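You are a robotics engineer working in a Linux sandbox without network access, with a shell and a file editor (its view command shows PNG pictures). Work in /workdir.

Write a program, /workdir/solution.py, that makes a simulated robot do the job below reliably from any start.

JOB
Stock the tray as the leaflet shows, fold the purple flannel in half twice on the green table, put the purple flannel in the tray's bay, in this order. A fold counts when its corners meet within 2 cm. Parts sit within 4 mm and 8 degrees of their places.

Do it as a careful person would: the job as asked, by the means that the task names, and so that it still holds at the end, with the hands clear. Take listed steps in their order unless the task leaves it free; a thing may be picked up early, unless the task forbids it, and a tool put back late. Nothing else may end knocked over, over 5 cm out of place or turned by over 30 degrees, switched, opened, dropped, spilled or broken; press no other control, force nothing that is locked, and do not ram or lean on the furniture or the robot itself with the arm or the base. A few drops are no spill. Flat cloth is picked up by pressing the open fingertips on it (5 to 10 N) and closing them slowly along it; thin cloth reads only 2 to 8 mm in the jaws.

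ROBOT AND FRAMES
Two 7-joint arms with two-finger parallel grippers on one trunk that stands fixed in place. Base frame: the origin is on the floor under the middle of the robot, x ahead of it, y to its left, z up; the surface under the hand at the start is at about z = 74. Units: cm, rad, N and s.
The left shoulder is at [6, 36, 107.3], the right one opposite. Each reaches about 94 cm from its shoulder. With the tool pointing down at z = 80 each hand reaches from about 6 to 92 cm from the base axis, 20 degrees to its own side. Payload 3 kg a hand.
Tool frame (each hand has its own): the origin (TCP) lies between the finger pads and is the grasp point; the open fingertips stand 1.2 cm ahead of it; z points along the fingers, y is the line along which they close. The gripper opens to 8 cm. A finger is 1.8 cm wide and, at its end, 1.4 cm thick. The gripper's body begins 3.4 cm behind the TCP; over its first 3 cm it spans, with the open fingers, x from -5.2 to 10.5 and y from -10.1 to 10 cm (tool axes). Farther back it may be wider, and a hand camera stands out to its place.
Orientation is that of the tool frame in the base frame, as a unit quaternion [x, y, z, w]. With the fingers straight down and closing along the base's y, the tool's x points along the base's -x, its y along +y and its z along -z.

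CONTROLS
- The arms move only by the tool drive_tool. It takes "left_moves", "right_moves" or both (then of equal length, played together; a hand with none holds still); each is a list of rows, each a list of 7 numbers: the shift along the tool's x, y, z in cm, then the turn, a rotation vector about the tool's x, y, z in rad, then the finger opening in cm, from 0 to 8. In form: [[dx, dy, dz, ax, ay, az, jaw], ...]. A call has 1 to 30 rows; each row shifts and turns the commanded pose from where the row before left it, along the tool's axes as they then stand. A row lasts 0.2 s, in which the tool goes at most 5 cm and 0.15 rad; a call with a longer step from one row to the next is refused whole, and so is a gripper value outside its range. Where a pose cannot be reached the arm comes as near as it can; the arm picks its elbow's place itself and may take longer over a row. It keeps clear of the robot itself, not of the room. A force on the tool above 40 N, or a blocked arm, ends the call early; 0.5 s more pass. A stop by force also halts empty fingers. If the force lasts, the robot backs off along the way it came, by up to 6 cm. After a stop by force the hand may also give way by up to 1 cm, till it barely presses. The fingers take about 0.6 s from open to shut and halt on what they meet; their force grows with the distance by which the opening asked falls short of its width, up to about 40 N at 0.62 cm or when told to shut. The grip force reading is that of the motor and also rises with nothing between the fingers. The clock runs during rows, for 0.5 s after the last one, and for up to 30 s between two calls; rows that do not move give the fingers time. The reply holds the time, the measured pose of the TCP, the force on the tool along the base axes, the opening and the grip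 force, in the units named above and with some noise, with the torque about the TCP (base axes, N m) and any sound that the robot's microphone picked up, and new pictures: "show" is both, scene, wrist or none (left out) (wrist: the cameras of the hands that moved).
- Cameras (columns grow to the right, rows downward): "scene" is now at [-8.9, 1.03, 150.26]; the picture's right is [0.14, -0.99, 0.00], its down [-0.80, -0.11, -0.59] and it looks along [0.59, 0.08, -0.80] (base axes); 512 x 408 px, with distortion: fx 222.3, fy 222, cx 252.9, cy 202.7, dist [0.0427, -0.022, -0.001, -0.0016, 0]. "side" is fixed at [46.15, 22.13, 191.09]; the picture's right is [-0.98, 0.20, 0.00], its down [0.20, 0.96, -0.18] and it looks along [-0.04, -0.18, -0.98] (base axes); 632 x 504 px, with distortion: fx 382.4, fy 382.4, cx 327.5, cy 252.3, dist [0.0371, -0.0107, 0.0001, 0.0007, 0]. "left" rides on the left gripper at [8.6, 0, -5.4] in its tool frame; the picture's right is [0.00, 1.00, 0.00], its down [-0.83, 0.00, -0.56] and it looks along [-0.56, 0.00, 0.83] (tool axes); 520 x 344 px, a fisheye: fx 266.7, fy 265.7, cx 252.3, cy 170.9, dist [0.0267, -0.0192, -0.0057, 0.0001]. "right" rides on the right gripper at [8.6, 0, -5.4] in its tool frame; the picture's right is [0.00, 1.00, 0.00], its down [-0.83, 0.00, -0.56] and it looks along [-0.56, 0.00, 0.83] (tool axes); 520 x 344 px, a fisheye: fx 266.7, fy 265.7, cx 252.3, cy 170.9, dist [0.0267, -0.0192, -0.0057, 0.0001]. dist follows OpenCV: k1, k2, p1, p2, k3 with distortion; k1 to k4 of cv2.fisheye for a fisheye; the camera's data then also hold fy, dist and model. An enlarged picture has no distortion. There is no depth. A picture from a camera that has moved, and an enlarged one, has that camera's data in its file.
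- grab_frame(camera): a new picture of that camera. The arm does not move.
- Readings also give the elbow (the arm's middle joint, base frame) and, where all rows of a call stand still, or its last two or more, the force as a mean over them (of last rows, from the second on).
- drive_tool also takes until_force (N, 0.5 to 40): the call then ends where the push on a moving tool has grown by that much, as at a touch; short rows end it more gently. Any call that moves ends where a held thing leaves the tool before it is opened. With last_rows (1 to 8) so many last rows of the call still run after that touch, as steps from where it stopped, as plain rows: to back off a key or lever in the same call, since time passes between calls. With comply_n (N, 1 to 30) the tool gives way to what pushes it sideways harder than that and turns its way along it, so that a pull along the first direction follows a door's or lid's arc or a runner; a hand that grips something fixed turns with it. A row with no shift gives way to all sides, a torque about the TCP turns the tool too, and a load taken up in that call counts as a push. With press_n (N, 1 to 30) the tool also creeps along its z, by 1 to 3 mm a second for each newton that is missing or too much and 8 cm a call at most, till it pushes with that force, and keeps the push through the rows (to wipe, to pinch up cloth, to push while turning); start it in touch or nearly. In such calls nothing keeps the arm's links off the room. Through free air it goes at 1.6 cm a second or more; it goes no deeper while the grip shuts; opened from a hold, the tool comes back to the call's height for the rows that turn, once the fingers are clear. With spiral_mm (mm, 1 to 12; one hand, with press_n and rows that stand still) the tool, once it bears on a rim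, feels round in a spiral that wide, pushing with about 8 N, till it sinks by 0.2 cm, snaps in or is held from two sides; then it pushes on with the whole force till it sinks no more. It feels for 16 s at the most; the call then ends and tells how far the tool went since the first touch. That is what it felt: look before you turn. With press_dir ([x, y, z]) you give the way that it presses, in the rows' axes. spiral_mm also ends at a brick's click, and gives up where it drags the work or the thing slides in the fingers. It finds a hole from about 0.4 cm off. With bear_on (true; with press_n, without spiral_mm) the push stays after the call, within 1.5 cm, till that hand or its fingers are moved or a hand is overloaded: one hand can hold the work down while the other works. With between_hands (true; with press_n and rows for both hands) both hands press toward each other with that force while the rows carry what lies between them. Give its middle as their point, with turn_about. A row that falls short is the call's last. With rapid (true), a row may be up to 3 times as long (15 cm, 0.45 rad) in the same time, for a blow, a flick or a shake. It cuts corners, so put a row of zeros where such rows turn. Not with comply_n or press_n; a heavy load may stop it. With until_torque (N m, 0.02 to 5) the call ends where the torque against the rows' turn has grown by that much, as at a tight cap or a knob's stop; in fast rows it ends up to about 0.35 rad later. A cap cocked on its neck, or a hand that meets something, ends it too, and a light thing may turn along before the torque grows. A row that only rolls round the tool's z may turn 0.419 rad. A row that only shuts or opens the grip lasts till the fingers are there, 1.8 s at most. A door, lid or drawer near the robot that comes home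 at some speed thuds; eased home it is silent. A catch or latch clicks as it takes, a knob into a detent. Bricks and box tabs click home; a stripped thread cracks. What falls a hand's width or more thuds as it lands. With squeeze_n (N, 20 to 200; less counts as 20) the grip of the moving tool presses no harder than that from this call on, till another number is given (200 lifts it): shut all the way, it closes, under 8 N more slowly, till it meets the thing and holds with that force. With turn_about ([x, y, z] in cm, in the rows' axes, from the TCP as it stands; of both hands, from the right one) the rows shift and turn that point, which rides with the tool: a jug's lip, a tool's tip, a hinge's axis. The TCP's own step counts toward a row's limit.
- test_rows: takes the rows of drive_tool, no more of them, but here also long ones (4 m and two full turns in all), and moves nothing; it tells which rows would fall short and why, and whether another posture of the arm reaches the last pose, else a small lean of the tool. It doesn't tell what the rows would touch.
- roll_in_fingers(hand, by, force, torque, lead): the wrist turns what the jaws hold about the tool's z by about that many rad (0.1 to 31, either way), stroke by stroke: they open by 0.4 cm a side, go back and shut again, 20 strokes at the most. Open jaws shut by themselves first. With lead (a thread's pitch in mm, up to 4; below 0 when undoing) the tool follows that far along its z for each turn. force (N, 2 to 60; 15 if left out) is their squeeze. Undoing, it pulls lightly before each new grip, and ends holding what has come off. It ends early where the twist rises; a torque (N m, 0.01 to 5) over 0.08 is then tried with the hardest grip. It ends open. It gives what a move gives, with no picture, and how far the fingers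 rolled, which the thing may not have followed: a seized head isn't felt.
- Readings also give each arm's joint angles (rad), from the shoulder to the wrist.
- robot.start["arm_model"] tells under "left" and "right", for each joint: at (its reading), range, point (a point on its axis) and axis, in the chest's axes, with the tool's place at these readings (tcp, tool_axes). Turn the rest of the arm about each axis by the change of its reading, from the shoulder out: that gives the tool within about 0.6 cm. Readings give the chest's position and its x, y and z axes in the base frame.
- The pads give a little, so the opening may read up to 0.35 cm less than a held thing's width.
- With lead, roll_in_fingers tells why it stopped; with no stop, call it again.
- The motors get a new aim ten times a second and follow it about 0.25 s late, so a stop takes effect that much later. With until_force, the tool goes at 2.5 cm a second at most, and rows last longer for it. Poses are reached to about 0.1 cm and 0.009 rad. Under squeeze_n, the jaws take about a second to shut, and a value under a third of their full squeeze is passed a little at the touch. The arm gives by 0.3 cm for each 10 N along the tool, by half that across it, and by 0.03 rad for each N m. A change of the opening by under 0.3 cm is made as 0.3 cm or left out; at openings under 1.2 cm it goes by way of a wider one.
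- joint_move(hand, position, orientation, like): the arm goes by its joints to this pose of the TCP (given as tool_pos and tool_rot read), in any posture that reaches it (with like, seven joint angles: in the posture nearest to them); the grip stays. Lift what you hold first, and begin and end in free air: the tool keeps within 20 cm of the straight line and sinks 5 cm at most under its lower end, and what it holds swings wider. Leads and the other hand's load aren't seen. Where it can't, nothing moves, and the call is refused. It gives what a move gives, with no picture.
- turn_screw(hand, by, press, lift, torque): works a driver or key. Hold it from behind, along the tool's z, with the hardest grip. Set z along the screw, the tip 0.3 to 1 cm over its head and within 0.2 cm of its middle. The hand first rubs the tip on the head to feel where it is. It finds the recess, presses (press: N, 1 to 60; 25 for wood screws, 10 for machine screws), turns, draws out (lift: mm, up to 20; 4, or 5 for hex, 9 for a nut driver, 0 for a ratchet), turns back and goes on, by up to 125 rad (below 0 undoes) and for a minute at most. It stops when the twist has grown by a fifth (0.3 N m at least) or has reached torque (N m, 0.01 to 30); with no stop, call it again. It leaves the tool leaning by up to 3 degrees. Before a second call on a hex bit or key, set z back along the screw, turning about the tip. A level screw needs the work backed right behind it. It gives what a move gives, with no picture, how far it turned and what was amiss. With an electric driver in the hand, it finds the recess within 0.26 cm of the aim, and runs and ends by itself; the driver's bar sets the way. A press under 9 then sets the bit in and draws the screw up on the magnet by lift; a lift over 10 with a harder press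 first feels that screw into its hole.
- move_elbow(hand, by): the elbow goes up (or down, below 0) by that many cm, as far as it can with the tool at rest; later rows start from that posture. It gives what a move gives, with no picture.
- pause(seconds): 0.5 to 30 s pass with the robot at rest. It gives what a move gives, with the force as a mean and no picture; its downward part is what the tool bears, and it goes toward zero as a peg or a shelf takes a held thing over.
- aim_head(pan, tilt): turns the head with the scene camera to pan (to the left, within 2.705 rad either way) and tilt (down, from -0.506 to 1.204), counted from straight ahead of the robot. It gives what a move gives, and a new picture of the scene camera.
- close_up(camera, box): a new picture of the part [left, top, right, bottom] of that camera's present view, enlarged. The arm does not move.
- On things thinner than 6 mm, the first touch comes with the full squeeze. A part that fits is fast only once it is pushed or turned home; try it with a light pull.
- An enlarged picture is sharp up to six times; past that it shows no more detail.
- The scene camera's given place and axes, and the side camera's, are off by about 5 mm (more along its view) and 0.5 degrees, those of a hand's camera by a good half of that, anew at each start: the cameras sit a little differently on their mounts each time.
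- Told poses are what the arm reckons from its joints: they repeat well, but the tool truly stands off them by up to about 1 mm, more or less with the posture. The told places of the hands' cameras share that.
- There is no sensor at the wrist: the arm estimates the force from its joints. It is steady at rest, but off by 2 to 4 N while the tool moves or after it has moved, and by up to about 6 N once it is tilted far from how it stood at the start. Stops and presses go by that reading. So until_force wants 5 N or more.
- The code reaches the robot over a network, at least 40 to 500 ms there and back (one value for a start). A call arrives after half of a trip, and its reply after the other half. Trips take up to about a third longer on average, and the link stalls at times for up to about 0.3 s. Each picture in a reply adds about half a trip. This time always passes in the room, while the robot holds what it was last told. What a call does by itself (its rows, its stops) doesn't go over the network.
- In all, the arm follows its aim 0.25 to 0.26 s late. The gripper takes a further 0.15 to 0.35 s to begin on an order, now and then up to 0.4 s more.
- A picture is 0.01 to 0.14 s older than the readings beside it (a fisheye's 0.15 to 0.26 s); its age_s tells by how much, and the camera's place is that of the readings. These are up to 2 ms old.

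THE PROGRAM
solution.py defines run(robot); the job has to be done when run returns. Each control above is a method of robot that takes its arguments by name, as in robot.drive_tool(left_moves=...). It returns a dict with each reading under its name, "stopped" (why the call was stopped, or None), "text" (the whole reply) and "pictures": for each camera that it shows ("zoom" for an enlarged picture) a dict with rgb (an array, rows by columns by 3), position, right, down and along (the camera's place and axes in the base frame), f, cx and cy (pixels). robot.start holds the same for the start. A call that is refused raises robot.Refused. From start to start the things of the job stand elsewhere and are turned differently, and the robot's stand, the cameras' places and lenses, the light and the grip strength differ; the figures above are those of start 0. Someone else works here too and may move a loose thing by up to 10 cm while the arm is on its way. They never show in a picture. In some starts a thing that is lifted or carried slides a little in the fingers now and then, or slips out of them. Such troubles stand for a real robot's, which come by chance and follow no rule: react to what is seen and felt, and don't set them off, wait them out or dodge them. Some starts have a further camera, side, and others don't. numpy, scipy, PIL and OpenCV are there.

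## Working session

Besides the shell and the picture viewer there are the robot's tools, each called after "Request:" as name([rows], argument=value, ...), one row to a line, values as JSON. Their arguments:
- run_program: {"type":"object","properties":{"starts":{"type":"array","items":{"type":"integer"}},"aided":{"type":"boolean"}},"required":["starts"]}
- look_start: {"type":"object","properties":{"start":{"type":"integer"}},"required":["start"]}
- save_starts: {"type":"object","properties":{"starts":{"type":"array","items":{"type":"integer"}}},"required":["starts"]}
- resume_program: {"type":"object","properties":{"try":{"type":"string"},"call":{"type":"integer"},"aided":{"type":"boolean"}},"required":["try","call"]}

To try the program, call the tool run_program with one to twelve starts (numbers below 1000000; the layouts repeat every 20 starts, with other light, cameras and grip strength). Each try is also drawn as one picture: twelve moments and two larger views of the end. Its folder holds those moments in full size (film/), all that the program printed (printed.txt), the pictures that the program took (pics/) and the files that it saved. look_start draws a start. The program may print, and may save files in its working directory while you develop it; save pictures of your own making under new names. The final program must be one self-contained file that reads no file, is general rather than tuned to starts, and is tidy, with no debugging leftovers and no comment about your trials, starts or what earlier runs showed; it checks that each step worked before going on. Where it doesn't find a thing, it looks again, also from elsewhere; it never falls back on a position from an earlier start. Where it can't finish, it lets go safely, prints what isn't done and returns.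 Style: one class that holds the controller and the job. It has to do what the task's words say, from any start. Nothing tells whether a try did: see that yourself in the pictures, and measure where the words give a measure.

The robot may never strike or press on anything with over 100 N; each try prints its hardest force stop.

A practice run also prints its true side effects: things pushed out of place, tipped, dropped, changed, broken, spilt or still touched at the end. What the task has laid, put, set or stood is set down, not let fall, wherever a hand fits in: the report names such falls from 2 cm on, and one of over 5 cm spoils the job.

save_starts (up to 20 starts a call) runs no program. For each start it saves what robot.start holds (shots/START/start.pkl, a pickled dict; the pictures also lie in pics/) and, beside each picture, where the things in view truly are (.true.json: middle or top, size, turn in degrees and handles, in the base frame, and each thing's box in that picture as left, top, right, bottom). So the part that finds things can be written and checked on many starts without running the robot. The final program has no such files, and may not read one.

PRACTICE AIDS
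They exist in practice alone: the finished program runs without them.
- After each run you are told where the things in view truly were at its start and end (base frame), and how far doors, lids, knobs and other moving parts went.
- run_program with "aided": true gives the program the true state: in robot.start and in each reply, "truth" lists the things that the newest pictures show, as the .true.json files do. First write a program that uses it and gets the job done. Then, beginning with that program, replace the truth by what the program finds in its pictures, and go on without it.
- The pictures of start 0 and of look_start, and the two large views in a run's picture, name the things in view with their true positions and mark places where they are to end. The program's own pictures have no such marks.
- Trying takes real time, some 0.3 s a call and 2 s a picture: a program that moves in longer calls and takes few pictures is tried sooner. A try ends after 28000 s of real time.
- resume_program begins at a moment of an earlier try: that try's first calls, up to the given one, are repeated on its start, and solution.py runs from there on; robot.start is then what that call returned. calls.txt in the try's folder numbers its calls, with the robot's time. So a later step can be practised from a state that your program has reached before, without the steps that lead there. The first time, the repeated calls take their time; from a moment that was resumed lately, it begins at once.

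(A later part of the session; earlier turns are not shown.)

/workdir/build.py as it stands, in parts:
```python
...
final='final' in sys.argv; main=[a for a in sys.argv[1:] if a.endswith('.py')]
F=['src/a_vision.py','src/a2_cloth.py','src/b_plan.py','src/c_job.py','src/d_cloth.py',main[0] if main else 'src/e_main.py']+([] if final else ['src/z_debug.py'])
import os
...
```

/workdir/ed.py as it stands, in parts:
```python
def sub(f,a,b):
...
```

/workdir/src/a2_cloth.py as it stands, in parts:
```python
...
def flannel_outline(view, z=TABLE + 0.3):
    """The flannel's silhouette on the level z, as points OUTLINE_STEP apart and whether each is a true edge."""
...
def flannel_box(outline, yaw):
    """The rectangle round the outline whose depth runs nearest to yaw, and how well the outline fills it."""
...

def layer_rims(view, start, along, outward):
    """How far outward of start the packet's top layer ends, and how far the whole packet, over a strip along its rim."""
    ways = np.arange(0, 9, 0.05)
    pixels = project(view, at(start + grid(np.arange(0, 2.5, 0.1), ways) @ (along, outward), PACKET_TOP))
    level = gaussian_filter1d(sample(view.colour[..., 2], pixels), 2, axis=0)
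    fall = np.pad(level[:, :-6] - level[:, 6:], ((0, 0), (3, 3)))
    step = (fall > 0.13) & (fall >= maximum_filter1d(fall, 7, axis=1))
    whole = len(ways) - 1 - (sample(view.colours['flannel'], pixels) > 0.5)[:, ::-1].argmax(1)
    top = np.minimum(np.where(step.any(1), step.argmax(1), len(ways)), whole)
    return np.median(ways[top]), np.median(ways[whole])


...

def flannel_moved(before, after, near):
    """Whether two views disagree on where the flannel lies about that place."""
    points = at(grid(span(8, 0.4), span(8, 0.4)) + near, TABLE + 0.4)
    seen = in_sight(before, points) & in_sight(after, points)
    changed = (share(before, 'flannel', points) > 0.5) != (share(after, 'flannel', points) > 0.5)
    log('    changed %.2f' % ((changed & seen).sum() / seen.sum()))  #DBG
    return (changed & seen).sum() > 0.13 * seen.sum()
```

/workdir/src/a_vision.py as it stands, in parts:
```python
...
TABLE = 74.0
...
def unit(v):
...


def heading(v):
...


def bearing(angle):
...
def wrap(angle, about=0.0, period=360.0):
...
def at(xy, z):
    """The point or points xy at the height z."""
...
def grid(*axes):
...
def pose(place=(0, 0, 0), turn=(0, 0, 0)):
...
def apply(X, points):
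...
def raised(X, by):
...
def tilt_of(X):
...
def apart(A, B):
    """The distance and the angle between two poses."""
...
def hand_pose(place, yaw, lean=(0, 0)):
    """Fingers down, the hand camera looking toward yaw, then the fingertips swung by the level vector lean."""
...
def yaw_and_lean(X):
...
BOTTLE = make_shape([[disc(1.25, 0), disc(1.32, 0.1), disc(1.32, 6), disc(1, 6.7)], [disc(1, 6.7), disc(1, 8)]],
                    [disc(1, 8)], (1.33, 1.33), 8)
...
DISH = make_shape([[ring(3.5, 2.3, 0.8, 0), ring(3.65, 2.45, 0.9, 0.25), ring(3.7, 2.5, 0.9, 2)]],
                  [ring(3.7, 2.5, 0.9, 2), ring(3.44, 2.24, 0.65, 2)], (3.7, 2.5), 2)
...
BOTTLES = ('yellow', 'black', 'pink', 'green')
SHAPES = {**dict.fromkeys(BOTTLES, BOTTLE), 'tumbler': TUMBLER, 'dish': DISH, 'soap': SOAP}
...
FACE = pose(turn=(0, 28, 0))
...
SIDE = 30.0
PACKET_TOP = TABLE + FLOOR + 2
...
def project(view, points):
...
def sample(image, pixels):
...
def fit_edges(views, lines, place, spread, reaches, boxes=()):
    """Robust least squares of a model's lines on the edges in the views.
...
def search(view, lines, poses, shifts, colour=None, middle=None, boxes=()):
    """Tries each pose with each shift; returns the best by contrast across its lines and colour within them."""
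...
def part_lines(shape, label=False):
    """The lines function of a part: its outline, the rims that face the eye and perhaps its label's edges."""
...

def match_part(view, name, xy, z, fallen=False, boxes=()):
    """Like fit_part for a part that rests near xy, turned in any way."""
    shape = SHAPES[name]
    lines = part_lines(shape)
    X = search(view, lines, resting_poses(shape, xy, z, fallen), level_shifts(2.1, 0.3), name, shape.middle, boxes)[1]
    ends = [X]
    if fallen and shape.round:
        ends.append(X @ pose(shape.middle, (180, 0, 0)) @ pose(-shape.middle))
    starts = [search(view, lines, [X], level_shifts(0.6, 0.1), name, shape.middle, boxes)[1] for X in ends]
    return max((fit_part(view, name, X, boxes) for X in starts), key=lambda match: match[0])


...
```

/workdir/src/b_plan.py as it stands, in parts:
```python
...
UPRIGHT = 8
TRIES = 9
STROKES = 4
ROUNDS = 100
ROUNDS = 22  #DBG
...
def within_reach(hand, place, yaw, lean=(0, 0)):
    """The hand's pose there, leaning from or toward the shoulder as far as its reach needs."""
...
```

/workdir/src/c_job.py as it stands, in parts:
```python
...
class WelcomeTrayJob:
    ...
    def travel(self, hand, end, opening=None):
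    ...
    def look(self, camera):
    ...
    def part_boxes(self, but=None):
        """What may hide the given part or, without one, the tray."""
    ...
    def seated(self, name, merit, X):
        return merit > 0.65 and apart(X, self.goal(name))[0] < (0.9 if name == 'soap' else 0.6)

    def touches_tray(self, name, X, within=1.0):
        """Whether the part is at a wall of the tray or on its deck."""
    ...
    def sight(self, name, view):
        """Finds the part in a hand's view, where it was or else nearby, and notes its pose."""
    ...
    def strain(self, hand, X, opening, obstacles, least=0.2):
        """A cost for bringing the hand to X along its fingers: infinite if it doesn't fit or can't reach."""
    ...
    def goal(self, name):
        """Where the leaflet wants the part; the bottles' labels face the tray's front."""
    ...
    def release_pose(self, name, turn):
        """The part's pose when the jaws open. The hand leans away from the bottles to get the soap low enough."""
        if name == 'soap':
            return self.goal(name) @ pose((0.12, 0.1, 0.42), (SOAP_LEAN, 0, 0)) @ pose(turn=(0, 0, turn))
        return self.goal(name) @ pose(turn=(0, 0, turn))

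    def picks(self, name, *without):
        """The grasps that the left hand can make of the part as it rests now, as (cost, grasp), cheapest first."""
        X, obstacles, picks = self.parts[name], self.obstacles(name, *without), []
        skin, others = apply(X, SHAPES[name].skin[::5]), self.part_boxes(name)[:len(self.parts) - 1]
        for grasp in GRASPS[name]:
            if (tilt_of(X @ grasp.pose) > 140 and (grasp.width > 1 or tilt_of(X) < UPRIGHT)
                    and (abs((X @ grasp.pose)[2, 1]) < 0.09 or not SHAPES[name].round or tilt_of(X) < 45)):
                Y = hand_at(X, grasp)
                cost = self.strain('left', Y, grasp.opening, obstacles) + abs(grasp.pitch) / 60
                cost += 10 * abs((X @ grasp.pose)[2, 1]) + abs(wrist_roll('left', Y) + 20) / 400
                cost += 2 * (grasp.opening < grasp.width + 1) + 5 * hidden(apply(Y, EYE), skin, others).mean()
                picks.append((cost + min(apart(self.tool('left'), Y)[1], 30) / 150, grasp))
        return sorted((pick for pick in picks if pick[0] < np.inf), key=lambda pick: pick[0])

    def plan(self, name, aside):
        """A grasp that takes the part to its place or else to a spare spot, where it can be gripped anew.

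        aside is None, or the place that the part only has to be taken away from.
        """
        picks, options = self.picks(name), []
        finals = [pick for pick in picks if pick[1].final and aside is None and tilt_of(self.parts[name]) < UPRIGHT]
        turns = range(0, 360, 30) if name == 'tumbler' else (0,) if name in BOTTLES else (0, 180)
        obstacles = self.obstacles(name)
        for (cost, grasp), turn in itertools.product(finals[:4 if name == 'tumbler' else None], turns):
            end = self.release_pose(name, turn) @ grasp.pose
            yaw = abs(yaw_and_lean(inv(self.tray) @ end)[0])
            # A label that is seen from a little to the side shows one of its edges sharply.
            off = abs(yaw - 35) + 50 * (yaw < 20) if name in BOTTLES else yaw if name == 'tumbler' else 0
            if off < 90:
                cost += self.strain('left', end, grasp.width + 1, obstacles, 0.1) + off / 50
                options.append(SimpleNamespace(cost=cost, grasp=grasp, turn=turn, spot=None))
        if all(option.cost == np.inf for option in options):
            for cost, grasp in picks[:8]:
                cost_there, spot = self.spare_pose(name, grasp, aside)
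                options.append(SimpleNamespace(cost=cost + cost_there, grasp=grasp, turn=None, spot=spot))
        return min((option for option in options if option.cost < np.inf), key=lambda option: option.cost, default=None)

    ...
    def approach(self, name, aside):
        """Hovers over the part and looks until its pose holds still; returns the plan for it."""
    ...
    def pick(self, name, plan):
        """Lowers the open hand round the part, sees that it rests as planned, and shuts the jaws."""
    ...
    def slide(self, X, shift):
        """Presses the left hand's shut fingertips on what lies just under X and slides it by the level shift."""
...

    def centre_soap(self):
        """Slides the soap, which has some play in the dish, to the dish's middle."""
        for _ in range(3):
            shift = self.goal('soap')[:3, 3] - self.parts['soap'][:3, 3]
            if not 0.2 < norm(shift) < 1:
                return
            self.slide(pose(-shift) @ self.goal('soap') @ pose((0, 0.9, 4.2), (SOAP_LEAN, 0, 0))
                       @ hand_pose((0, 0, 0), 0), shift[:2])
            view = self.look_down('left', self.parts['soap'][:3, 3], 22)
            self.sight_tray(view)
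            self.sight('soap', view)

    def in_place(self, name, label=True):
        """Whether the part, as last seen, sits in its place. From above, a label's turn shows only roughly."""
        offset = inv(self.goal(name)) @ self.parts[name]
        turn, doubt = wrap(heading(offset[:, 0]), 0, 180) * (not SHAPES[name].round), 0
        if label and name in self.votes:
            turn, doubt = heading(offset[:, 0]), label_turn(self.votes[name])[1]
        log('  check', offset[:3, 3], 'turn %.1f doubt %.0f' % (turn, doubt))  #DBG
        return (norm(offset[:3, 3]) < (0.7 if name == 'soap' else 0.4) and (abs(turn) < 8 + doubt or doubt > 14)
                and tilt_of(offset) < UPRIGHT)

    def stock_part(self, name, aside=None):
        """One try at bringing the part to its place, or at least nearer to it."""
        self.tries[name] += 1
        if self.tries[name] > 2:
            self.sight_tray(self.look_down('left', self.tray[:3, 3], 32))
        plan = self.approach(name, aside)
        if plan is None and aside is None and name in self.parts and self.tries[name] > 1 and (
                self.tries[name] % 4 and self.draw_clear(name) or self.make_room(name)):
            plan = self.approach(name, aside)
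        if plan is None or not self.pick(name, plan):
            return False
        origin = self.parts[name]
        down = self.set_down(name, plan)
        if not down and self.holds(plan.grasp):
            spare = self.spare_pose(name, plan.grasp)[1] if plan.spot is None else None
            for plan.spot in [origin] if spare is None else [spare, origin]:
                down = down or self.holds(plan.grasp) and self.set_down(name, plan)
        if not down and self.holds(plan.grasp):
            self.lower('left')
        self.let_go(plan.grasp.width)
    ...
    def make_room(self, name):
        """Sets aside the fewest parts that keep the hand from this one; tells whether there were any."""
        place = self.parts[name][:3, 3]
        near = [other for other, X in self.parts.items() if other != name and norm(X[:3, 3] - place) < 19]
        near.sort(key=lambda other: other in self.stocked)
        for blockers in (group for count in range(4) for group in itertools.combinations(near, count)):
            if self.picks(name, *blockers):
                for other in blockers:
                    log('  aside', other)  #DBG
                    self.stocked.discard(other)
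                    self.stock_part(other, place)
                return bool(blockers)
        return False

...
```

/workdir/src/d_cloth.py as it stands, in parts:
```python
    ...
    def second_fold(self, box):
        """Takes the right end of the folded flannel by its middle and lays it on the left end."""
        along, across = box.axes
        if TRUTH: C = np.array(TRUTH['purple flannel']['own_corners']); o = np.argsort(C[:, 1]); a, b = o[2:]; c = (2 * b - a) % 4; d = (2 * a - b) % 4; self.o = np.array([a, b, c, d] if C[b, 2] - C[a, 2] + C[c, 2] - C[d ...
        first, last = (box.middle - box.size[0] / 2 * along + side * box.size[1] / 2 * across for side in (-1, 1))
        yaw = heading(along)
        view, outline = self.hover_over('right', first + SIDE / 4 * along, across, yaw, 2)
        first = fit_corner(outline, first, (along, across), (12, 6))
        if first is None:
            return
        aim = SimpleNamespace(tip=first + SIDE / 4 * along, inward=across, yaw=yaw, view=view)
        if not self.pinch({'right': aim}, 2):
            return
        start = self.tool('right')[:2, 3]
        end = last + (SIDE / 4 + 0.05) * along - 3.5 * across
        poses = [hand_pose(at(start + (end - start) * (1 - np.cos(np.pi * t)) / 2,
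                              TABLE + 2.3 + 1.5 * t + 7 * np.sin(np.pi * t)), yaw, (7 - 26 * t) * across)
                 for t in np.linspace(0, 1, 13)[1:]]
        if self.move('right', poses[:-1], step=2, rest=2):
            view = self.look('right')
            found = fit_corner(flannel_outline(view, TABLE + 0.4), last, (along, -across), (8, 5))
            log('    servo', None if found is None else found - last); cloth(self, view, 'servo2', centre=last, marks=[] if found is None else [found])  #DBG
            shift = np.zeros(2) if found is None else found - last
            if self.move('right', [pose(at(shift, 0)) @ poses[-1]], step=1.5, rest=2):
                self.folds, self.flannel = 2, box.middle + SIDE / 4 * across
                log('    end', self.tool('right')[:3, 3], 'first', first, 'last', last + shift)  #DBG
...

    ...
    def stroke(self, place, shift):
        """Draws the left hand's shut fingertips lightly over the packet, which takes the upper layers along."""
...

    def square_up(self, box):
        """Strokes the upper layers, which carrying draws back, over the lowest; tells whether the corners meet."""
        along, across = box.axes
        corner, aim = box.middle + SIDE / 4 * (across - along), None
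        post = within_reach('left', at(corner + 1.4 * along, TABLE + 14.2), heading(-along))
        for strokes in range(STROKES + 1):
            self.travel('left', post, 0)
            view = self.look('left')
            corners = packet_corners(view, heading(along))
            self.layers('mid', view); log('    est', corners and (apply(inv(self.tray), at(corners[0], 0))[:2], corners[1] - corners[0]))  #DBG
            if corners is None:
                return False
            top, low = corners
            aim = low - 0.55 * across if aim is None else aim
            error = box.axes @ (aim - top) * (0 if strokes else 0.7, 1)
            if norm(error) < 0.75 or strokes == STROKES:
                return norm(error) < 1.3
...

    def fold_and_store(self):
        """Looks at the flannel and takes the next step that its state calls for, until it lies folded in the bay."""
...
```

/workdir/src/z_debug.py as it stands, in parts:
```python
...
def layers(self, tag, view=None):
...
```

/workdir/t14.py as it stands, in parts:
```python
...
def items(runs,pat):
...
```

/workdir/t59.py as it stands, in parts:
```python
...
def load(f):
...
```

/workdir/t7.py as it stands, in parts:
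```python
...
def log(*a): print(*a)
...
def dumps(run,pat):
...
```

View /workdir/v/a.png

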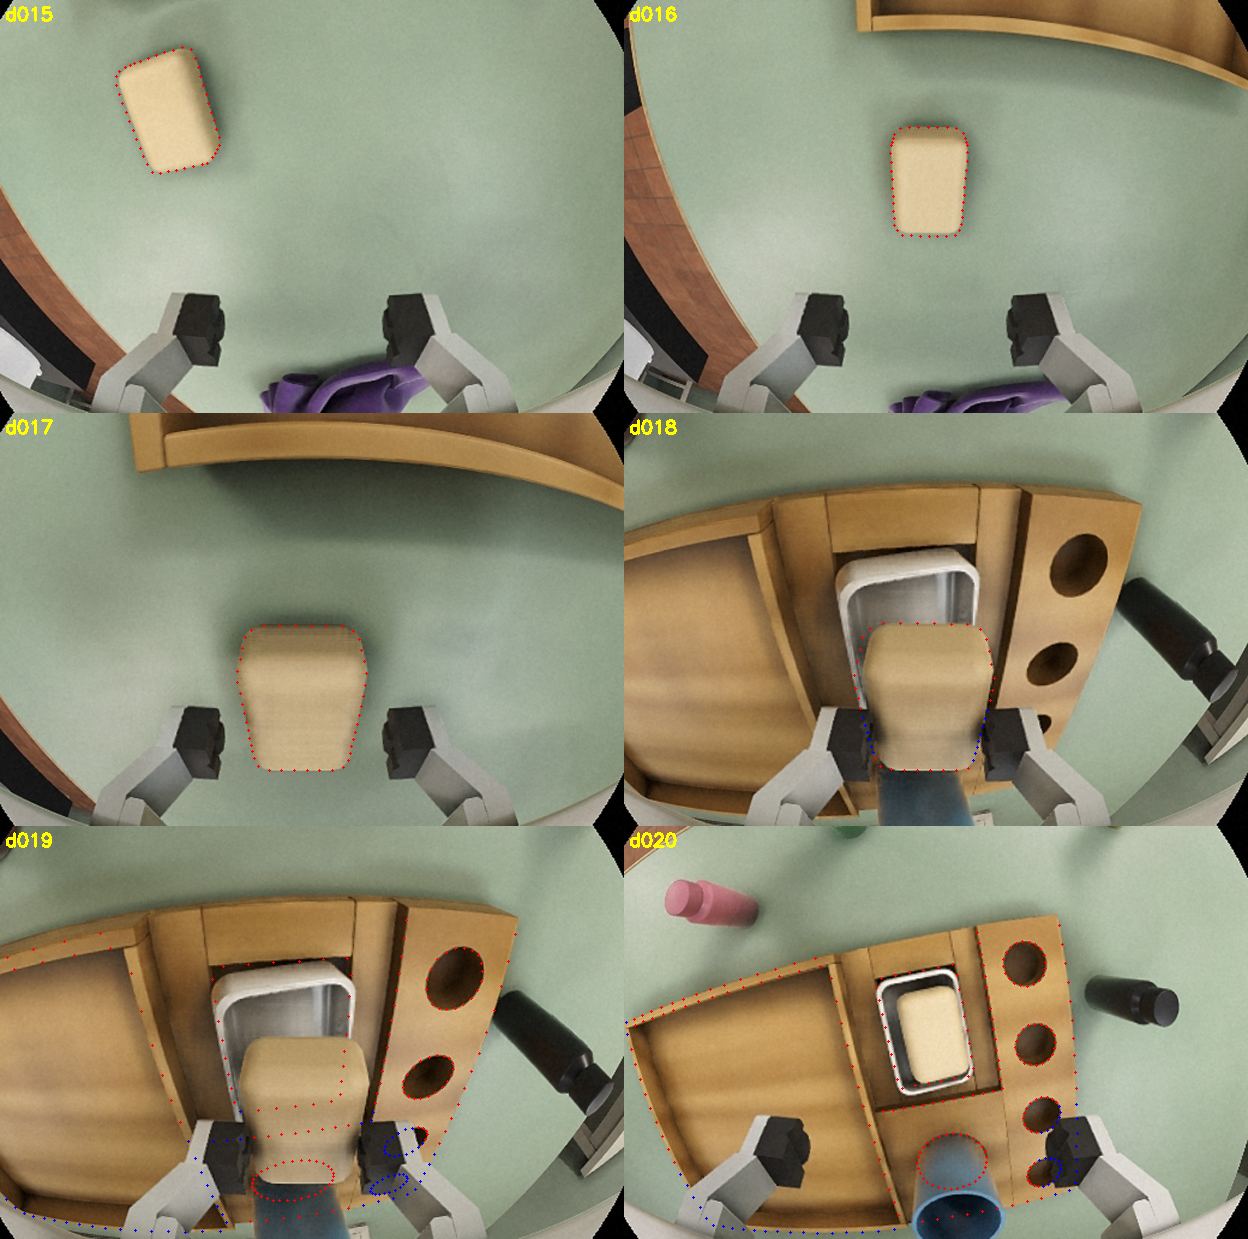

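```bash
cd /workdir; python3 - <<'E'
import pickle
for n in (14,18,20,21,23,25):
    try:
        d=pickle.load(open('runs/044_start171/d%03d.pkl'%n,'rb'))
    except Exception as e: print(e); continue
    print(n,[(k,t['centre'],t['yaw'],t['tilt']) for k,t in d['truth'].items() if k in('soap dish','guest soap','welcome tray')])
E
sed -n 150,153p src/a_vision.py; sed -n 24,32p runs/044_start171/log.txt
```

```text
14 [('soap dish', [60.4, 25.1, 76.0], 90.0, 9), ('guest soap', [57.1, -8.6, 75.2], -1.0, 0), ('welcome tray', [65.4, 17.0, 75.4], -90.0, 0)]
18 [('soap dish', [60.4, 25.1, 76.0], 90.0, 9), ('guest soap', [60.4, 25.3, 79.4], 90.0, 9), ('welcome tray', [65.4, 17.0, 75.4], -90.0, 0)]
20 [('soap dish', [60.4, 25.1, 76.0], 90.0, 9), ('guest soap', [60.6, 25.6, 76.6], 91.0, 9), ('welcome tray', [65.4, 17.0, 75.4], -90.0, 0)]
21 [('soap dish', [60.4, 25.1, 76.0], 90.0, 9), ('guest soap', [60.6, 25.6, 76.6], 91.0, 9), ('welcome tray', [65.4, 17.0, 75.4], -90.0, 0)]
23 [('soap dish', [60.5, 25.1, 76.0], 90.0, 9), ('guest soap', [60.4, 25.3, 76.7], 91.0, 9), ('welcome tray', [65.4, 17.0, 75.4], -90.0, 0)]
25 [('soap dish', [60.5, 25.1, 76.0], 90.0, 9), ('guest soap', [60.4, 25.2, 76.7], 91.0, 9), ('welcome tray', [65.4, 17.0, 75.4], -90.0, 0)]
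DISH = make_shape([[ring(3.5, 2.3, 0.8, 0), ring(3.65, 2.45, 0.9, 0.25), ring(3.7, 2.5, 0.9, 2)]],
                  [ring(3.7, 2.5, 0.9, 2), ring(3.44, 2.24, 0.65, 2)], (3.7, 2.5), 2)
SOAP = make_shape([[ring(2.8 - inset, 1.8 - inset, 0.6 - inset, z) for inset, z in
                    ((0.45, 0), (0.13, 0.13), (0, 0.45), (0, 1.95), (0.13, 2.27), (0.45, 2.4))]], [], (2.8, 1.8), 2.4)
  sight dish 0.98 E[-0.07 -0.02  0.  ] y-0 t0/0
  held 0.73 0.87 dev [-0.15  0.04 -0.14][-0.  0.  0.] E[-0.08 -0.08 -0.01] y-1 t0/0
  grip 0.24 30.7
  held 0.71 0.75 dev [-0.17  0.15  0.08][-0. -6.  0.] E[-0.22  0.15 -0.23] y-1 t6/0
  tray 0.96 E[-0.17  0.12  0.  ] y-0 t0/0
  down (0, 0) above 0.23 [1.4, -1.9, 2.4]
  tray 1.00 E[-0.17  0.19  0.  ] y-0 t0/0
  sight dish 0.84 E[-0.17  0.22 -0.4 ] y0 t0/9
  check [-0.03 -0.01  0.  ] turn 0.3 doubt 0
```

```bash
cd /workdir; sed -n '/^def fit_edges/,/^def search/p' src/a_vision.py; sed -n '/^def match_leaning/,/^def /p' src/a_vision.py; cat > t64.py <<'E'
exec(open('t7.py').read().split("if __name__")[0])
import glob,time
R=[]
for run in sorted(glob.glob('runs/04[0-5]_*')):
    for f,line,d in dumps(run,'sight dish'):
        j=d['job'];t=d['truth'].get('soap dish')
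        if t is None or norm((np.array(t['centre'])-j.goal('dish')[:3,3])[:2])>1: continue
        X=d['X'];v=d['view'];L=part_lines(DISH);B=j.part_boxes('dish')
        def place(x): return X@pose(x[:3],x[3:])
        x,s=fit_edges([v],L,place,(0.3,0.3,0.3,6,6,2),(5,4,3,2),B)
        R.append((run[5:],f[-8:-4],line[13:17],'%.2f'%s,x[2:5].round(1),t['tilt'],'soap' in j.parts and norm(j.parts['soap'][:2,3]-X[:2,3])<1))
        if norm(x[3:5])>2.5 or t['tilt'] or float(line[13:17])<0.88: print(*R[-1])
print(len(R))
E
python3 t64.py; grep -h "held .* t[0-9]*/" runs/04[0-5]_*/log.txt | python3 -c "
import sys,re
n=0;B=[]
for l in sys.stdin:
    a,b=map(int,re.search(r't(\d+)/(\d+)',l).groups());n+=1
    if abs(a-b)>3: B.append(l.strip()[:110])
print(n,len(B));print('\n'.join(B[:30]))"
```

```text
def fit_edges(views, lines, place, spread, reaches, boxes=()):
    """Robust least squares of a model's lines on the edges in the views.

    place(x) gives the model's pose for the parameters x, which are expected at zero within spread, and
    lines(view, pose) its lines. Returns x and the share of the lines in sight that found their edge.
    """
    spread = np.array(spread, float)
    x, support = np.zeros(len(spread)), 0.0
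    for reach in reaches:
        X = place(x)
        matches = []
        for view in views:
            points, tangents = lines(view, X)
            seen = in_sight(view, apply(X, points), boxes)
            if seen.sum() > 5:
                points, tangents = points[seen], tangents[seen]
                matches.append((view, points, *nearest_edges(view, apply(X, points), tangents @ X[:3, :3].T, reach)))
        if not matches:
            return x, 0.0

        def misses(trial):
            Y = place(trial)
            return np.concatenate([((project(m[0], apply(Y, m[1])) - m[2]) * m[3]).sum(1) for m in matches])

        strength, miss = np.concatenate([m[4] for m in matches]), misses(x)
        slopes = np.stack([(misses(x + step) - miss) * 100 for step in np.diag(spread) / 100], 1)
        change = np.zeros(len(x))
        for _ in range(6):
            weight = strength / (1 + ((miss + slopes @ change) / (0.3 * reach)) ** 2)
            change = -np.linalg.solve(slopes.T @ (weight[:, None] * slopes) + np.eye(len(x)),
                                      slopes.T @ (weight * miss) + x / spread)
        x = x + change * spread
        support = (strength * (abs(misses(x)) < 1.2)).sum() / max(len(miss), 30)
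    return x, support


def fit_flat(views, lines, X, reaches, spread=(0.5, 0.5, 4), boxes=()):
    """Fits the place and yaw of a thing that rests at about X."""
    def place(x):
        return pose(X[:3, 3] + at(x, 0), (0, 0, x[2])) @ pose(-X[:3, 3]) @ X

    x, support = fit_edges(views, lines, place, spread, reaches, boxes)
    return place(x), support


def search(view, lines, poses, shifts, colour=None, middle=None, boxes=()):
def match_leaning(view, name, resting, z, boxes=()):
    """Like match_part for a part that has one end on the level z and the other propped up."""
    shape = SHAPES[name]
    lines, middle, poses = part_lines(shape), apply(resting, shape.middle), []
    for yaw, way, lean in itertools.product(span(20, 10), range(0, 360, 45), (16, 32)):
        X = pose(middle, at(lean * bearing(way), 0)) @ pose(turn=(0, 0, yaw)) @ pose(-middle) @ resting
        poses.append(raised(X, z - apply(X, np.vstack(shape.pieces))[:, 2].min()))
    start = search(view, lines, poses, level_shifts(2.1, 0.3), name, shape.middle, boxes)[1]
    middle = apply(start, shape.middle)

    def place(x):
        return pose(middle + x[:3], x[3:]) @ pose(-middle) @ start

    X = place(fit_edges([view], lines, place, (0.4, 0.4, 0.2, 6, 6, 6), (6, 5, 4, 3, 2), boxes)[0])
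    return fit_part(view, name, X, boxes)


def find_tray(view):
040_start121 d057 0.78 0.91 [-0.   1.  -0.3] 0 True
040_start121 d087 0.78 0.96 [0.  1.6 0.7] 0 True
040_start122 d089 0.89 0.92 [ 0.1  0.4 -2.5] 0 False
040_start122 d105 0.86 0.82 [ 0.1 -0.2  0.5] 0 False
040_start122 d106 0.87 0.84 [ 0.  -0.   0.2] 0 False
040_start122 d176 0.97 0.98 [ 0.  -2.2  2.4] 0 False
040_start123 d123 0.78 0.80 [-0.8  6.6  6.2] 0 True
040_start123 d155 0.79 0.96 [ 0.  -1.8 -0.6] 0 True
040_start124 d050 0.80 1.00 [-0.1  0.3 -0.2] 0 True
040_start124 d080 0.80 0.78 [-0.2  0.2  0.8] 0 True
040_start126 d072 0.77 0.74 [-0.4 10.   3.5] 0 True
040_start126 d105 0.76 0.73 [-0.5 10.7  3.8] 0 True
040_start128 d052 0.77 0.59 [-0.3  2.   7.7] 0 True
040_start128 d107 0.78 0.74 [-0.6  6.7  5.3] 0 True
040_start131 d056 0.79 0.97 [-0.  -1.  -0.1] 0 True
040_start131 d107 0.80 0.82 [-0.1  3.1  2.7] 0 True
040_start134 d052 0.80 0.78 [-0.6 -2.3  3.4] 0 True
040_start134 d082 0.80 0.76 [-0.7  7.6  5.5] 0 True
040_start135 d050 0.79 0.91 [ 0.  -5.1  3.3] 0 True
040_start135 d080 0.79 0.97 [-0.  -0.8 -0.1] 0 True
040_start97 d056 0.76 0.93 [ 0.  -1.7 -0.2] 0 True
040_start97 d086 0.77 0.95 [ 0.1 -1.8  1.7] 0 True
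040_start98 d066 0.80 0.77 [-0.7  9.6  5.9] 0 True
040_start99 d056 0.79 0.75 [-0.4  1.7 11.2] 0 True
040_start99 d086 0.79 0.80 [-0.2  3.5 10.4] 0 True
041_start127 d064 0.78 0.70 [-0.6  1.3  6.8] 0 True
041_start129 d055 0.79 0.86 [-0.   0.9 -0.5] 0 True
041_start130 d060 0.80 0.85 [-0.1 14.2  2. ] 0 True
041_start132 d052 0.80 0.97 [-0.1 -0.4  0.4] 0 True
041_start133 d108 0.75 0.70 [ 0.6 -1.6 -5.6] 25 False
041_start136 d070 0.80 0.97 [-0.1 -0.8  0.7] 0 True
041_start137 d055 0.79 0.94 [ 0.1 -3.3  2.1] 0 True
041_start138 d062 0.76 0.82 [ 0.2  1.1 -1.1] 0 True
041_start139 d057 0.79 0.67 [-0.5  9.8  4.9] 0 True
041_start140 d058 0.77 0.88 [ 0.2 -4.   2.2] 0 True
041_start141 d056 0.80 0.68 [-0.6  2.3  6.4] 0 True
042_start142 d051 0.80 0.82 [-0.6 -0.5  6.3] 0 True
042_start143 d127 0.77 0.73 [-0.3  1.4  6.2] 0 True
042_start144 d053 0.78 0.69 [-0.5  8.5  1.9] 0 True
042_start145 d075 0.76 0.85 [-0.5  2.7 10. ] 0 True
042_start146 d054 0.78 0.00 [-1.3  2.5  0.1] 0 True
042_start147 d048 0.86 0.95 [0.  0.1 0.6] 0 False
042_start147 d060 0.77 0.72 [-0.4 -0.8 10.9] 0 True
042_start149 d059 0.80 0.96 [-0.  -1.4  1.4] 0 True
042_start150 d110 0.76 0.68 [-0.7  9.2  5.5] 0 True
042_start151 d058 0.77 0.78 [-0.7  4.3  4.4] 0 True
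042_start152 d055 0.77 0.69 [-0.4  8.4  0.8] 0 True
042_start153 d107 0.80 0.97 [-0.1 -1.6  1.7] 0 True
043_start154 d052 0.76 0.74 [-0.7 -3.6 -0.3] 0 True
043_start154 d084 0.77 0.78 [-0.8  1.8 -2.5] 0 True
043_start155 d079 0.76 0.95 [ 0.1 -4.2  3.4] 0 True
043_start155 d111 0.79 0.91 [ 0.1 -4.8  2.7] 0 True
043_start156 d072 0.79 0.70 [-0.2 -1.7 -2.5] 0 True
043_start156 d105 0.79 0.92 [ 0.1 -1.8  2.2] 0 True
043_start157 d054 0.74 0.87 [ 0.2 -2.4 -0.2] 0 True
043_start157 d086 0.75 0.75 [-0.3 -2.4  8.8] 0 True
043_start158 d130 0.80 0.57 [-0.4  2.6  4.8] 0 True
043_start159 d057 0.80 0.85 [-0.3 11.6 -2.7] 0 True
043_start159 d099 0.80 0.87 [-0.2  8.2 -5. ] 0 True
043_start160 d058 0.76 0.73 [-0.4 -2.5 10.5] 0 True
043_start160 d093 0.76 0.72 [-0.2 -0.7  1.4] 0 True
043_start161 d056 0.79 0.76 [-0.1 -2.3  6.7] 0 True
043_start162 d053 0.79 0.88 [ 0.  -1.5  6.4] 0 True
043_start162 d085 0.79 0.67 [-0.7  7.5  5. ] 0 True
043_start163 d065 0.80 0.69 [-0.6  5.8  4.7] 0 True
043_start163 d099 0.80 0.00 [-1.2  3.1 -0.9] 0 True
043_start164 d049 0.78 0.77 [-0.7  7.8  5.7] 0 True
043_start164 d078 0.79 0.78 [-0.7  7.7  6.1] 0 True
043_start165 d058 0.86 0.94 [-0.  -0.4 -0.5] 0 False
043_start165 d070 0.80 0.94 [ 0.1 -1.7  2.9] 0 True
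043_start165 d115 0.79 0.96 [ 0.1 -2.7  2.5] 0 True
044_start171 d012 0.84 0.96 [ 0.5 -8.4  0.5] 9 False
045_start186 d053 0.76 0.69 [-0.5  9.2  3.9] 0 True
045_start186 d093 0.75 0.62 [-0.4  9.3  3.5] 0 True
045_start187 d048 0.87 0.95 [0.  0.1 0.7] 0 False
045_start187 d057 0.79 0.58 [-0.5  4.6  3. ] 0 True
045_start187 d095 0.77 0.75 [-0.2  2.4  7.1] 0 True
045_start188 d053 0.79 0.84 [-0.1  2.1 -4.9] 0 True
045_start188 d085 0.79 0.97 [ 0.  -2.2  0.7] 0 True
045_start189 d056 0.78 0.70 [-0.7  8.8  4.8] 0 True
045_start189 d087 0.78 0.68 [-0.6  7.3  6.1] 0 True
045_start190 d059 0.79 0.92 [-0.  -1.2  1.8] 0 True
045_start190 d091 0.80 0.99 [-0.   1.2  0.1] 0 True
045_start191 d053 0.79 0.67 [-0.3  0.4 -1.7] 0 True
045_start191 d092 0.79 0.67 [-0.6  3.1  4.1] 0 True
045_start192 d050 0.73 0.81 [-0.6  6.9  5.4] 0 True
045_start192 d081 0.75 0.75 [-0.4 -2.2  9. ] 0 True
045_start193 d073 0.79 0.96 [ 0.1 -0.1  1.3] 0 True
045_start193 d114 0.78 0.91 [ 0.1 -1.8  3.2] 0 True
045_start195 d100 0.79 0.91 [-0.1  1.2 -1.8] 0 True
045_start197 d056 0.77 0.91 [-0.  -3.1  3.1] 0 True
045_start197 d084 0.79 0.78 [-0.  -1.  10.5] 0 True
045_start198 d066 0.70 0.65 [-0.4  7.6  2.6] 0 True
045_start198 d103 0.75 0.78 [-0.6  0.3  8. ] 0 True
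045_start199 d084 0.80 0.96 [-0.1 -1.8 -0.6] 0 True
045_start199 d115 0.80 0.74 [-0.7  7.9  4.7] 0 True
159
1203 20
held 0.66 0.42 0.45 dev [-0.01  0.03  0.27][ 0. -0. -2.] E[ 0.09 -0.2   1.66] y-8 t0/10
held 0.65 0.45 0.45 dev [-0.    0.02 -0.06][-0. -1. -4.] E[ 0.38 -0.35  1.58] y-1 t1/16
held 0.28 0.10 0.34 dev [ 0.63 -0.05  1.47][  0. -20.  -1.] E[ 0.66 -5.64 -1.01] y-0 t20/0
held 0.68 0.57 0.68 dev [-0.04 -0.06 -0.61][-0.  4.  2.] E[0.01 0.1  0.5 ] y-1 t4/0
held 0.68 0.41 0.58 dev [-0.23 -0.05 -0.59][ 0. 14. -1.] E[0.47 0.28 2.62] y-2 t14/1
held 0.60 0.35 0.39 dev [-0.03  0.02  0.04][-0. -2. -1.] E[ 1.46 -0.62  1.4 ] y10 t2/36
held 0.52 0.40 0.42 dev [-0.23 -0.    0.24][ 0. -1.  5.] E[ 1.86 -0.97  1.16] y4 t2/47
held 0.84 0.74 0.63 dev [ 0.05 -0.04  0.09][-0. -6. -0.] E[-0.15  0.07  0.41] y1 t6/12
held 0.22 0.16 0.29 dev [-0.84 -0.02 -0.6 ][-0. -8.  0.] E[-6.52 -2.89  0.58] y0 t8/0
held 0.70 0.43 0.66 dev [-0.34  0.11  1.87][  1. -16.   3.] E[0.48 0.61 0.13] y8 t16/5
held 0.75 0.68 0.37 dev [-0.01  0.01 -0.02][ 0.  0. -1.] E[ 0.41  0.61 -0.11] y8 t0/15
held 0.75 0.66 0.58 dev [-0.06  0.02  0.06][ 0.  1. -1.] E[ 0.46  0.67 -0.12] y8 t1/16
held 0.74 0.64 0.48 dev [-0.17 -0.    0.05][ 0.  2. -2.] E[ 0.59  0.78 -0.25] y9 t2/19
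held 0.84 0.71 0.75 dev [0.   0.12 0.06][-0.  4. -0.] E[0.06 0.02 0.08] y-3 t86/90
held 0.66 0.61 0.62 dev [ 0.21 -0.   -0.19][ 0. -1. -0.] E[ 0.3  -0.15  0.92] y3 t1/21
held 0.70 0.58 0.54 dev [-0.01  0.08 -0.04][ 0.  1. -3.] E[ 0.45 -0.25  0.85] y6 t1/27
held 0.69 0.55 0.59 dev [-0.06  0.11 -0.03][-0.  1. -2.] E[ 0.66 -0.38  0.86] y10 t1/34
held 0.75 0.38 0.52 dev [-0.02  0.1   1.69][  0. -23.   0.] E[1.19 0.85 0.47] y-177 t23/6
held 0.97 0.80 0.63 dev [ 0.03  0.01 -0.  ][-0.  0.  0.] E[-0.05  0.26  0.54] y26 t0/7
held 0.71 0.75 dev [-0.17  0.15  0.08][-0. -6.  0.] E[-0.22  0.15 -0.23] y-1 t6/0
```

```bash
cd /workdir; cp -r src src_bak12; cat > e46.py <<'E'
from ed import sub
sub('c_job.py',"""        return merit > 0.65 and apart(X, self.goal(name))[0] < (0.9 if name == 'soap' else 0.6)""",
"""        least, within = (0.56, 0.9) if name == 'soap' else (0.65, 0.6)
        return merit > least and apart(X, self.goal(name))[0] < within""")
sub('c_job.py',"""        turn, doubt = wrap(heading(offset[:, 0]), 0, 180) * (not SHAPES[name].round), 0
""","""        turn, doubt = wrap(heading(offset[:, 0]), 0, 180) * (not SHAPES[name].round), 6
""")
sub('c_job.py',"(abs(turn) < 8 + doubt or doubt > 14)","(abs(turn) < 5 + doubt / 2 or doubt > 14)")
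sub('c_job.py',"""        plan = self.approach(name, aside)
        if plan is None and aside is None and name in self.parts and self.tries[name] > 1 and (
                self.tries[name] % 4 and self.draw_clear(name) or self.make_room(name)):
            plan = self.approach(name, aside)
""","""        plan = self.approach(name, aside)
        if plan is None and aside is None and name in self.parts:
            if self.settle(name):
                return True
            if self.tries[name] > 1 and (self.tries[name] % 4 and self.draw_clear(name) or self.make_room(name)):
                plan = self.approach(name, aside)
""")
sub('c_job.py',"""        if name == 'soap':
            self.centre_soap()
        return self.in_place(name)

    def draw_clear(self, name):
        \"\"\"Rolls or slides a part that lies too close to the tray for any grasp away from it; tells whether it did.\"\"\"
        X, shape, obstacles = self.parts[name], SHAPES[name], self.obstacles(name)
        if shape.round and tilt_of(X) < 45 or not self.touches_tray(name, X, 2.5):
            return False
        middle, skin = apply(X, shape.middle)[:2], apply(X, shape.skin)
        offsets = middle - obstacles[:, :2]
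        way = unit((offsets / (norm(offsets, axis=1, keepdims=True) + 2) ** 4).sum(0))
        shift, top = way * (1.8 if shape.round else 3.5), at(middle - 0.3 * way, skin[:, 2].max() + 1.1)
        poses = [hand_pose(top, heading(way) + turn, -lean * way) for lean in (0, 12, 24) for turn in (0, 180, 90, -90)]
        for Y in poses:
            if all(self.strain('left', pose(at(shift * part, 0)) @ Y, 0, obstacles, 0.1) < np.inf for part in (0, 1)):
                self.slide(Y, shift)
                return True
        return False
""","""        if name == 'dish' and self.in_place(name) and dish_cocked(view, self.parts[name], self.part_boxes(name)):
            log('  COCKED')  #DBG
            self.parts[name] = raised(self.parts[name], 0.45)
        return self.settle(name)

    def drawing(self, name, *without):
        \"\"\"The fingertips' pose and shift that roll or slide a part away from the tray's walls, or None.\"\"\"
        X, shape, obstacles = self.parts[name], SHAPES[name], self.obstacles(name, *without)
        if shape.round and tilt_of(X) < 45 or not self.touches_tray(name, X, 2.5):
            return None
        middle, skin = apply(X, shape.middle)[:2], apply(X, shape.skin)
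        offsets = middle - obstacles[:, :2]
        way, axis = (offsets / (norm(offsets, axis=1, keepdims=True) + 2) ** 6).sum(0), X[:2, 2] * shape.round
        way = unit(way - axis * (way @ axis))
        for lean, side, turn in itertools.product((0, 12, 24), (180, 90, -90), (90, -90, 0, 180)):
            # A rolling part goes half as far as the fingertips and wanders across them.
            behind, far = (0.3, 3.5) if not shape.round else (0.85, 3.4) if turn % 180 else (0.5, 2.0)
            Y = hand_pose(at(middle - behind * way, skin[:, 2].max() + 1.1), heading(way) + turn,
                          lean * bearing(heading(way) + side))
            if all(self.strain('left', pose(at(part * far * way, 0)) @ Y, 0, obstacles, 0.1) < np.inf for part in (0, 1)):
                return Y, far * way
        return None

    def draw_clear(self, name):
        \"\"\"Moves a part that lies too close to the tray for any grasp away from it; tells whether it did.\"\"\"
        drawing = self.drawing(name)
        if drawing:
            self.slide(*drawing)
        return bool(drawing)
""")
sub('c_job.py',"""        for blockers in (group for count in range(4) for group in itertools.combinations(near, count)):
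            if self.picks(name, *blockers):
""","""        groups = [group for count in range(4) for group in itertools.combinations(near, count)]
        for ways_in, blockers in itertools.product((self.picks, self.drawing), groups):
            if ways_in(name, *blockers):
""")
sub('c_job.py',"""    def centre_soap(self):
        \"\"\"Slides the soap, which has some play in the dish, to the dish's middle.\"\"\"
        for _ in range(3):
            shift = self.goal('soap')[:3, 3] - self.parts['soap'][:3, 3]
            if not 0.2 < norm(shift) < 1:
                return
""","""    def settle(self, name):
        \"\"\"Tells whether the part is in its place; first slides the soap, which has some play, to the dish's middle.\"\"\"
        for _ in range(3 * (name == 'soap')):
            shift = self.goal('soap')[:3, 3] - self.parts['soap'][:3, 3]
            if not 0.2 < norm(shift) < 1:
                break
""")
sub('c_job.py',"""            self.sight('soap', view)

""","""            self.sight('soap', view)
        return self.in_place(name)

""")
sub('c_job.py',"""        finals = [pick for pick in picks if pick[1].final and aside is None and tilt_of(self.parts[name]) < UPRIGHT]
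""","""        dearest = 4.5 if name in BOTTLES and self.tries[name] == 2 else np.inf
        finals = [(cost, grasp) for cost, grasp in picks
                  if grasp.final and cost < dearest and aside is None and tilt_of(self.parts[name]) < UPRIGHT]
""")
sub('a_vision.py',"""def match_part(view""","""def dish_cocked(view, X, boxes=()):
    \"\"\"Whether the empty dish, found at about X, has an edge caught on the rim of its recess.\"\"\"
    x = fit_edges([view], part_lines(DISH), lambda x: X @ pose(x[:3], x[3:]),
                  (0.3, 0.3, 0.3, 6, 6, 2), (5, 4, 3, 2), boxes)[0]
    return x[2] > 0.2 and norm(x[3:5]) > 4.5


def match_part(view""")
# cloth
sub('d_cloth.py',"(SIDE / 4 + 0.05) * along","(SIDE / 4 + 0.3) * along")
s=open('src/d_cloth.py').read();a=s.index('    def square_up');b=s.index('    def fold_and_store')
s=s[:a]+'''    def square_up(self, box):
        """Strokes the top layer, which the crease holds back, out over the others; tells whether the corners meet."""
        along, across = box.axes
        corner = box.middle + SIDE / 4 * (across - along)
        post = within_reach('left', at(corner + 1.4 * along, TABLE + 14.2), heading(-along))
        for strokes in range(STROKES + 1):
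            self.travel('left', post, 0)
            view = self.look('left')
            short = top_layer_short(view, heading(along))
            self.layers('mid', view); log('    short %.2f' % short)  #DBG
            if not (1.6 if strokes else 1.25) < short < 5 or strokes == STROKES:
                return short < 1.9
            self.stroke(corner + 5.5 * (along - across), max(short - 0.7, 1.15) * across)

'''+s[b:]
open('src/d_cloth.py','w').write(s)
s=open('src/a2_cloth.py').read();a=s.index('def layer_rims');b=s.index('def flannel_moved')
s=s[:a]+'''def top_layer_short(view, yaw):
    """How far, near the packet's free corner, the top layer ends short of the layer that stands out farthest."""
    outline = flannel_outline(view, PACKET_TOP)
    if outline is None:
        return np.inf
    box, ways = flannel_box(outline, yaw), np.arange(0, 9, 0.05)
    start = box.middle + (1.5 - box.size[0] / 2, box.size[1] / 2 - 6) @ box.axes
    pixels = project(view, at(start + grid(np.arange(0, 2.5, 0.1), ways) @ box.axes, PACKET_TOP))
    level = gaussian_filter1d(sample(view.colour[..., 2], pixels), 2, axis=0)
    fall = np.pad(level[:, :-6] - level[:, 6:], ((0, 0), (3, 3)))
    step = (fall > 0.13) & (fall >= maximum_filter1d(fall, 7, axis=1))
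    whole = len(ways) - 1 - (sample(view.colours['flannel'], pixels) > 0.5)[:, ::-1].argmax(1)
    top = np.minimum(np.where(step.any(1), step.argmax(1), len(ways)), whole)
    return np.median(ways[whole]) - np.median(ways[top])


'''+s[b:]
open('src/a2_cloth.py','w').write(s)
sub('b_plan.py',"STROKES = 4\nROUNDS = 100","STROKES = 3\nROUNDS = 45")
E
python3 e46.py; python3 build.py; cat > t65.py <<'E'
exec(open('t7.py').read().split("if __name__")[0])
import time
for run in sorted(glob.glob('runs/045_*')):
    for f,line,d in dumps(run,'@mid'):
        print(run[-3:],line[8:15],'%.2f'%top_layer_short(d['view'],heading(-d['tray'][:,0])),end=' | ')
print()
for f,line,d in list(dumps('runs/045_start199','sight green'))[5:12:2]:
    j=d['job'];j.leaflet=d['boxes'][-1][0]@inv(FACE);j.tool=lambda h:d['tool'][h];j.spare_spots=[]
    t=time.time()
    for w in ((),('tumbler',)):
        r=j.drawing('green',*w);print(line[:50],w,r and (r[0][:3,3],yaw_and_lean(r[0]),r[1]),apply(d['X'],BOTTLE.middle),time.time()-t)
    for s in (1,1.5,2,2.5,3.5):
        j.parts['green']=pose((s,0,0))@d['X'];print(s,len(j.picks('green')),len(j.picks('green','tumbler')),end=';')
    print()
E
python3 t65.py
```

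```text
2183 lines
186   G1.50 0.95 | 187   G1.56 1.30 | 188   G2.05 1.35 | 188   G1.75 0.75 | 189   G1.22 0.95 | 190   G2.14 1.65 | 190   G3.33 1.45 | 191   G1.78 1.50 | 191   G1.79 0.90 | 192   G0.70 0.80 | 193   G1.20 1.40 | 193   G0.81 0.85 | 197   G1.68 1.15 | 198   G1.87 0.35 | 199   G2.08 1.85 | 199   G1.84 1.20 | 
  sight green 0.86 E[ 0.06 -0.07  0.03] y0 t90/90 () (array([50.51, 19.93, 78.33]), (np.float64(-89.61417241652558), array([ 0., -0.])), array([3.4 , 0.02])) [51.36 19.93 75.93] 0.014151334762573242
  sight green 0.86 E[ 0.06 -0.07  0.03] y0 t90/90 ('tumbler',) (array([50.51, 19.93, 78.33]), (np.float64(-89.61417241652558), array([ 0., -0.])), array([3.4 , 0.02])) [51.36 19.93 75.93] 0.02746272087097168
1 0 0;1.5 0 0;2 0 0;2.5 4 6;3.5 7 7;
  sight green 0.87 E[ 0.01 -0.04  0.03] y-180 t90/ () (array([50.46, 19.96, 78.33]), (np.float64(-89.97932564623804), array([ 0., -0.])), array([3.4, 0. ])) [51.31 19.96 75.93] 0.0069386959075927734
  sight green 0.87 E[ 0.01 -0.04  0.03] y-180 t90/ ('tumbler',) (array([50.46, 19.96, 78.33]), (np.float64(-89.97932564623804), array([ 0., -0.])), array([3.4, 0. ])) [51.31 19.96 75.93] 0.013636589050292969
1 0 0;1.5 0 0;2 0 0;2.5 4 6;3.5 7 7;
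  sight green 0.85 E[ 0.06 -0.06  0.03] y180 t90/9 () (array([50.51, 19.94, 78.33]), (np.float64(-90.1767958787789), array([-0., -0.])), array([ 3.4 , -0.01])) [51.36 19.94 75.93] 0.008562564849853516
  sight green 0.85 E[ 0.06 -0.06  0.03] y180 t90/9 ('tumbler',) (array([50.51, 19.94, 78.33]), (np.float64(-90.1767958787789), array([-0., -0.])), array([ 3.4 , -0.01])) [51.36 19.94 75.93] 0.01636981964111328
1 0 0;1.5 0 0;2 3 5;2.5 5 7;3.5 8 8;
  sight green 0.83 E[ 0.03 -0.05  0.03] y180 t90/9 () (array([50.48, 19.96, 78.33]), (np.float64(-90.332783075632), array([-0., -0.])), array([ 3.4 , -0.02])) [51.33 19.95 75.93] 0.006734609603881836
  sight green 0.83 E[ 0.03 -0.05  0.03] y180 t90/9 ('tumbler',) (array([50.48, 19.96, 78.33]), (np.float64(-90.33278307563198), array([-0., -0.])), array([ 3.4 , -0.02])) [51.33 19.95 75.93] 0.01329660415649414
1 0 0;1.5 0 0;2 4 4;2.5 5 7;3.5 9 9;
```

```bash
cd /workdir; grep -n "centre_soap\|packet_corners\|layer_rims" solution.py; python3 -c "import ast;ast.parse(open('solution.py').read())"; df -h . | tail -1
```

```text
/dev/vda        252G   12G   70G  14% /
```

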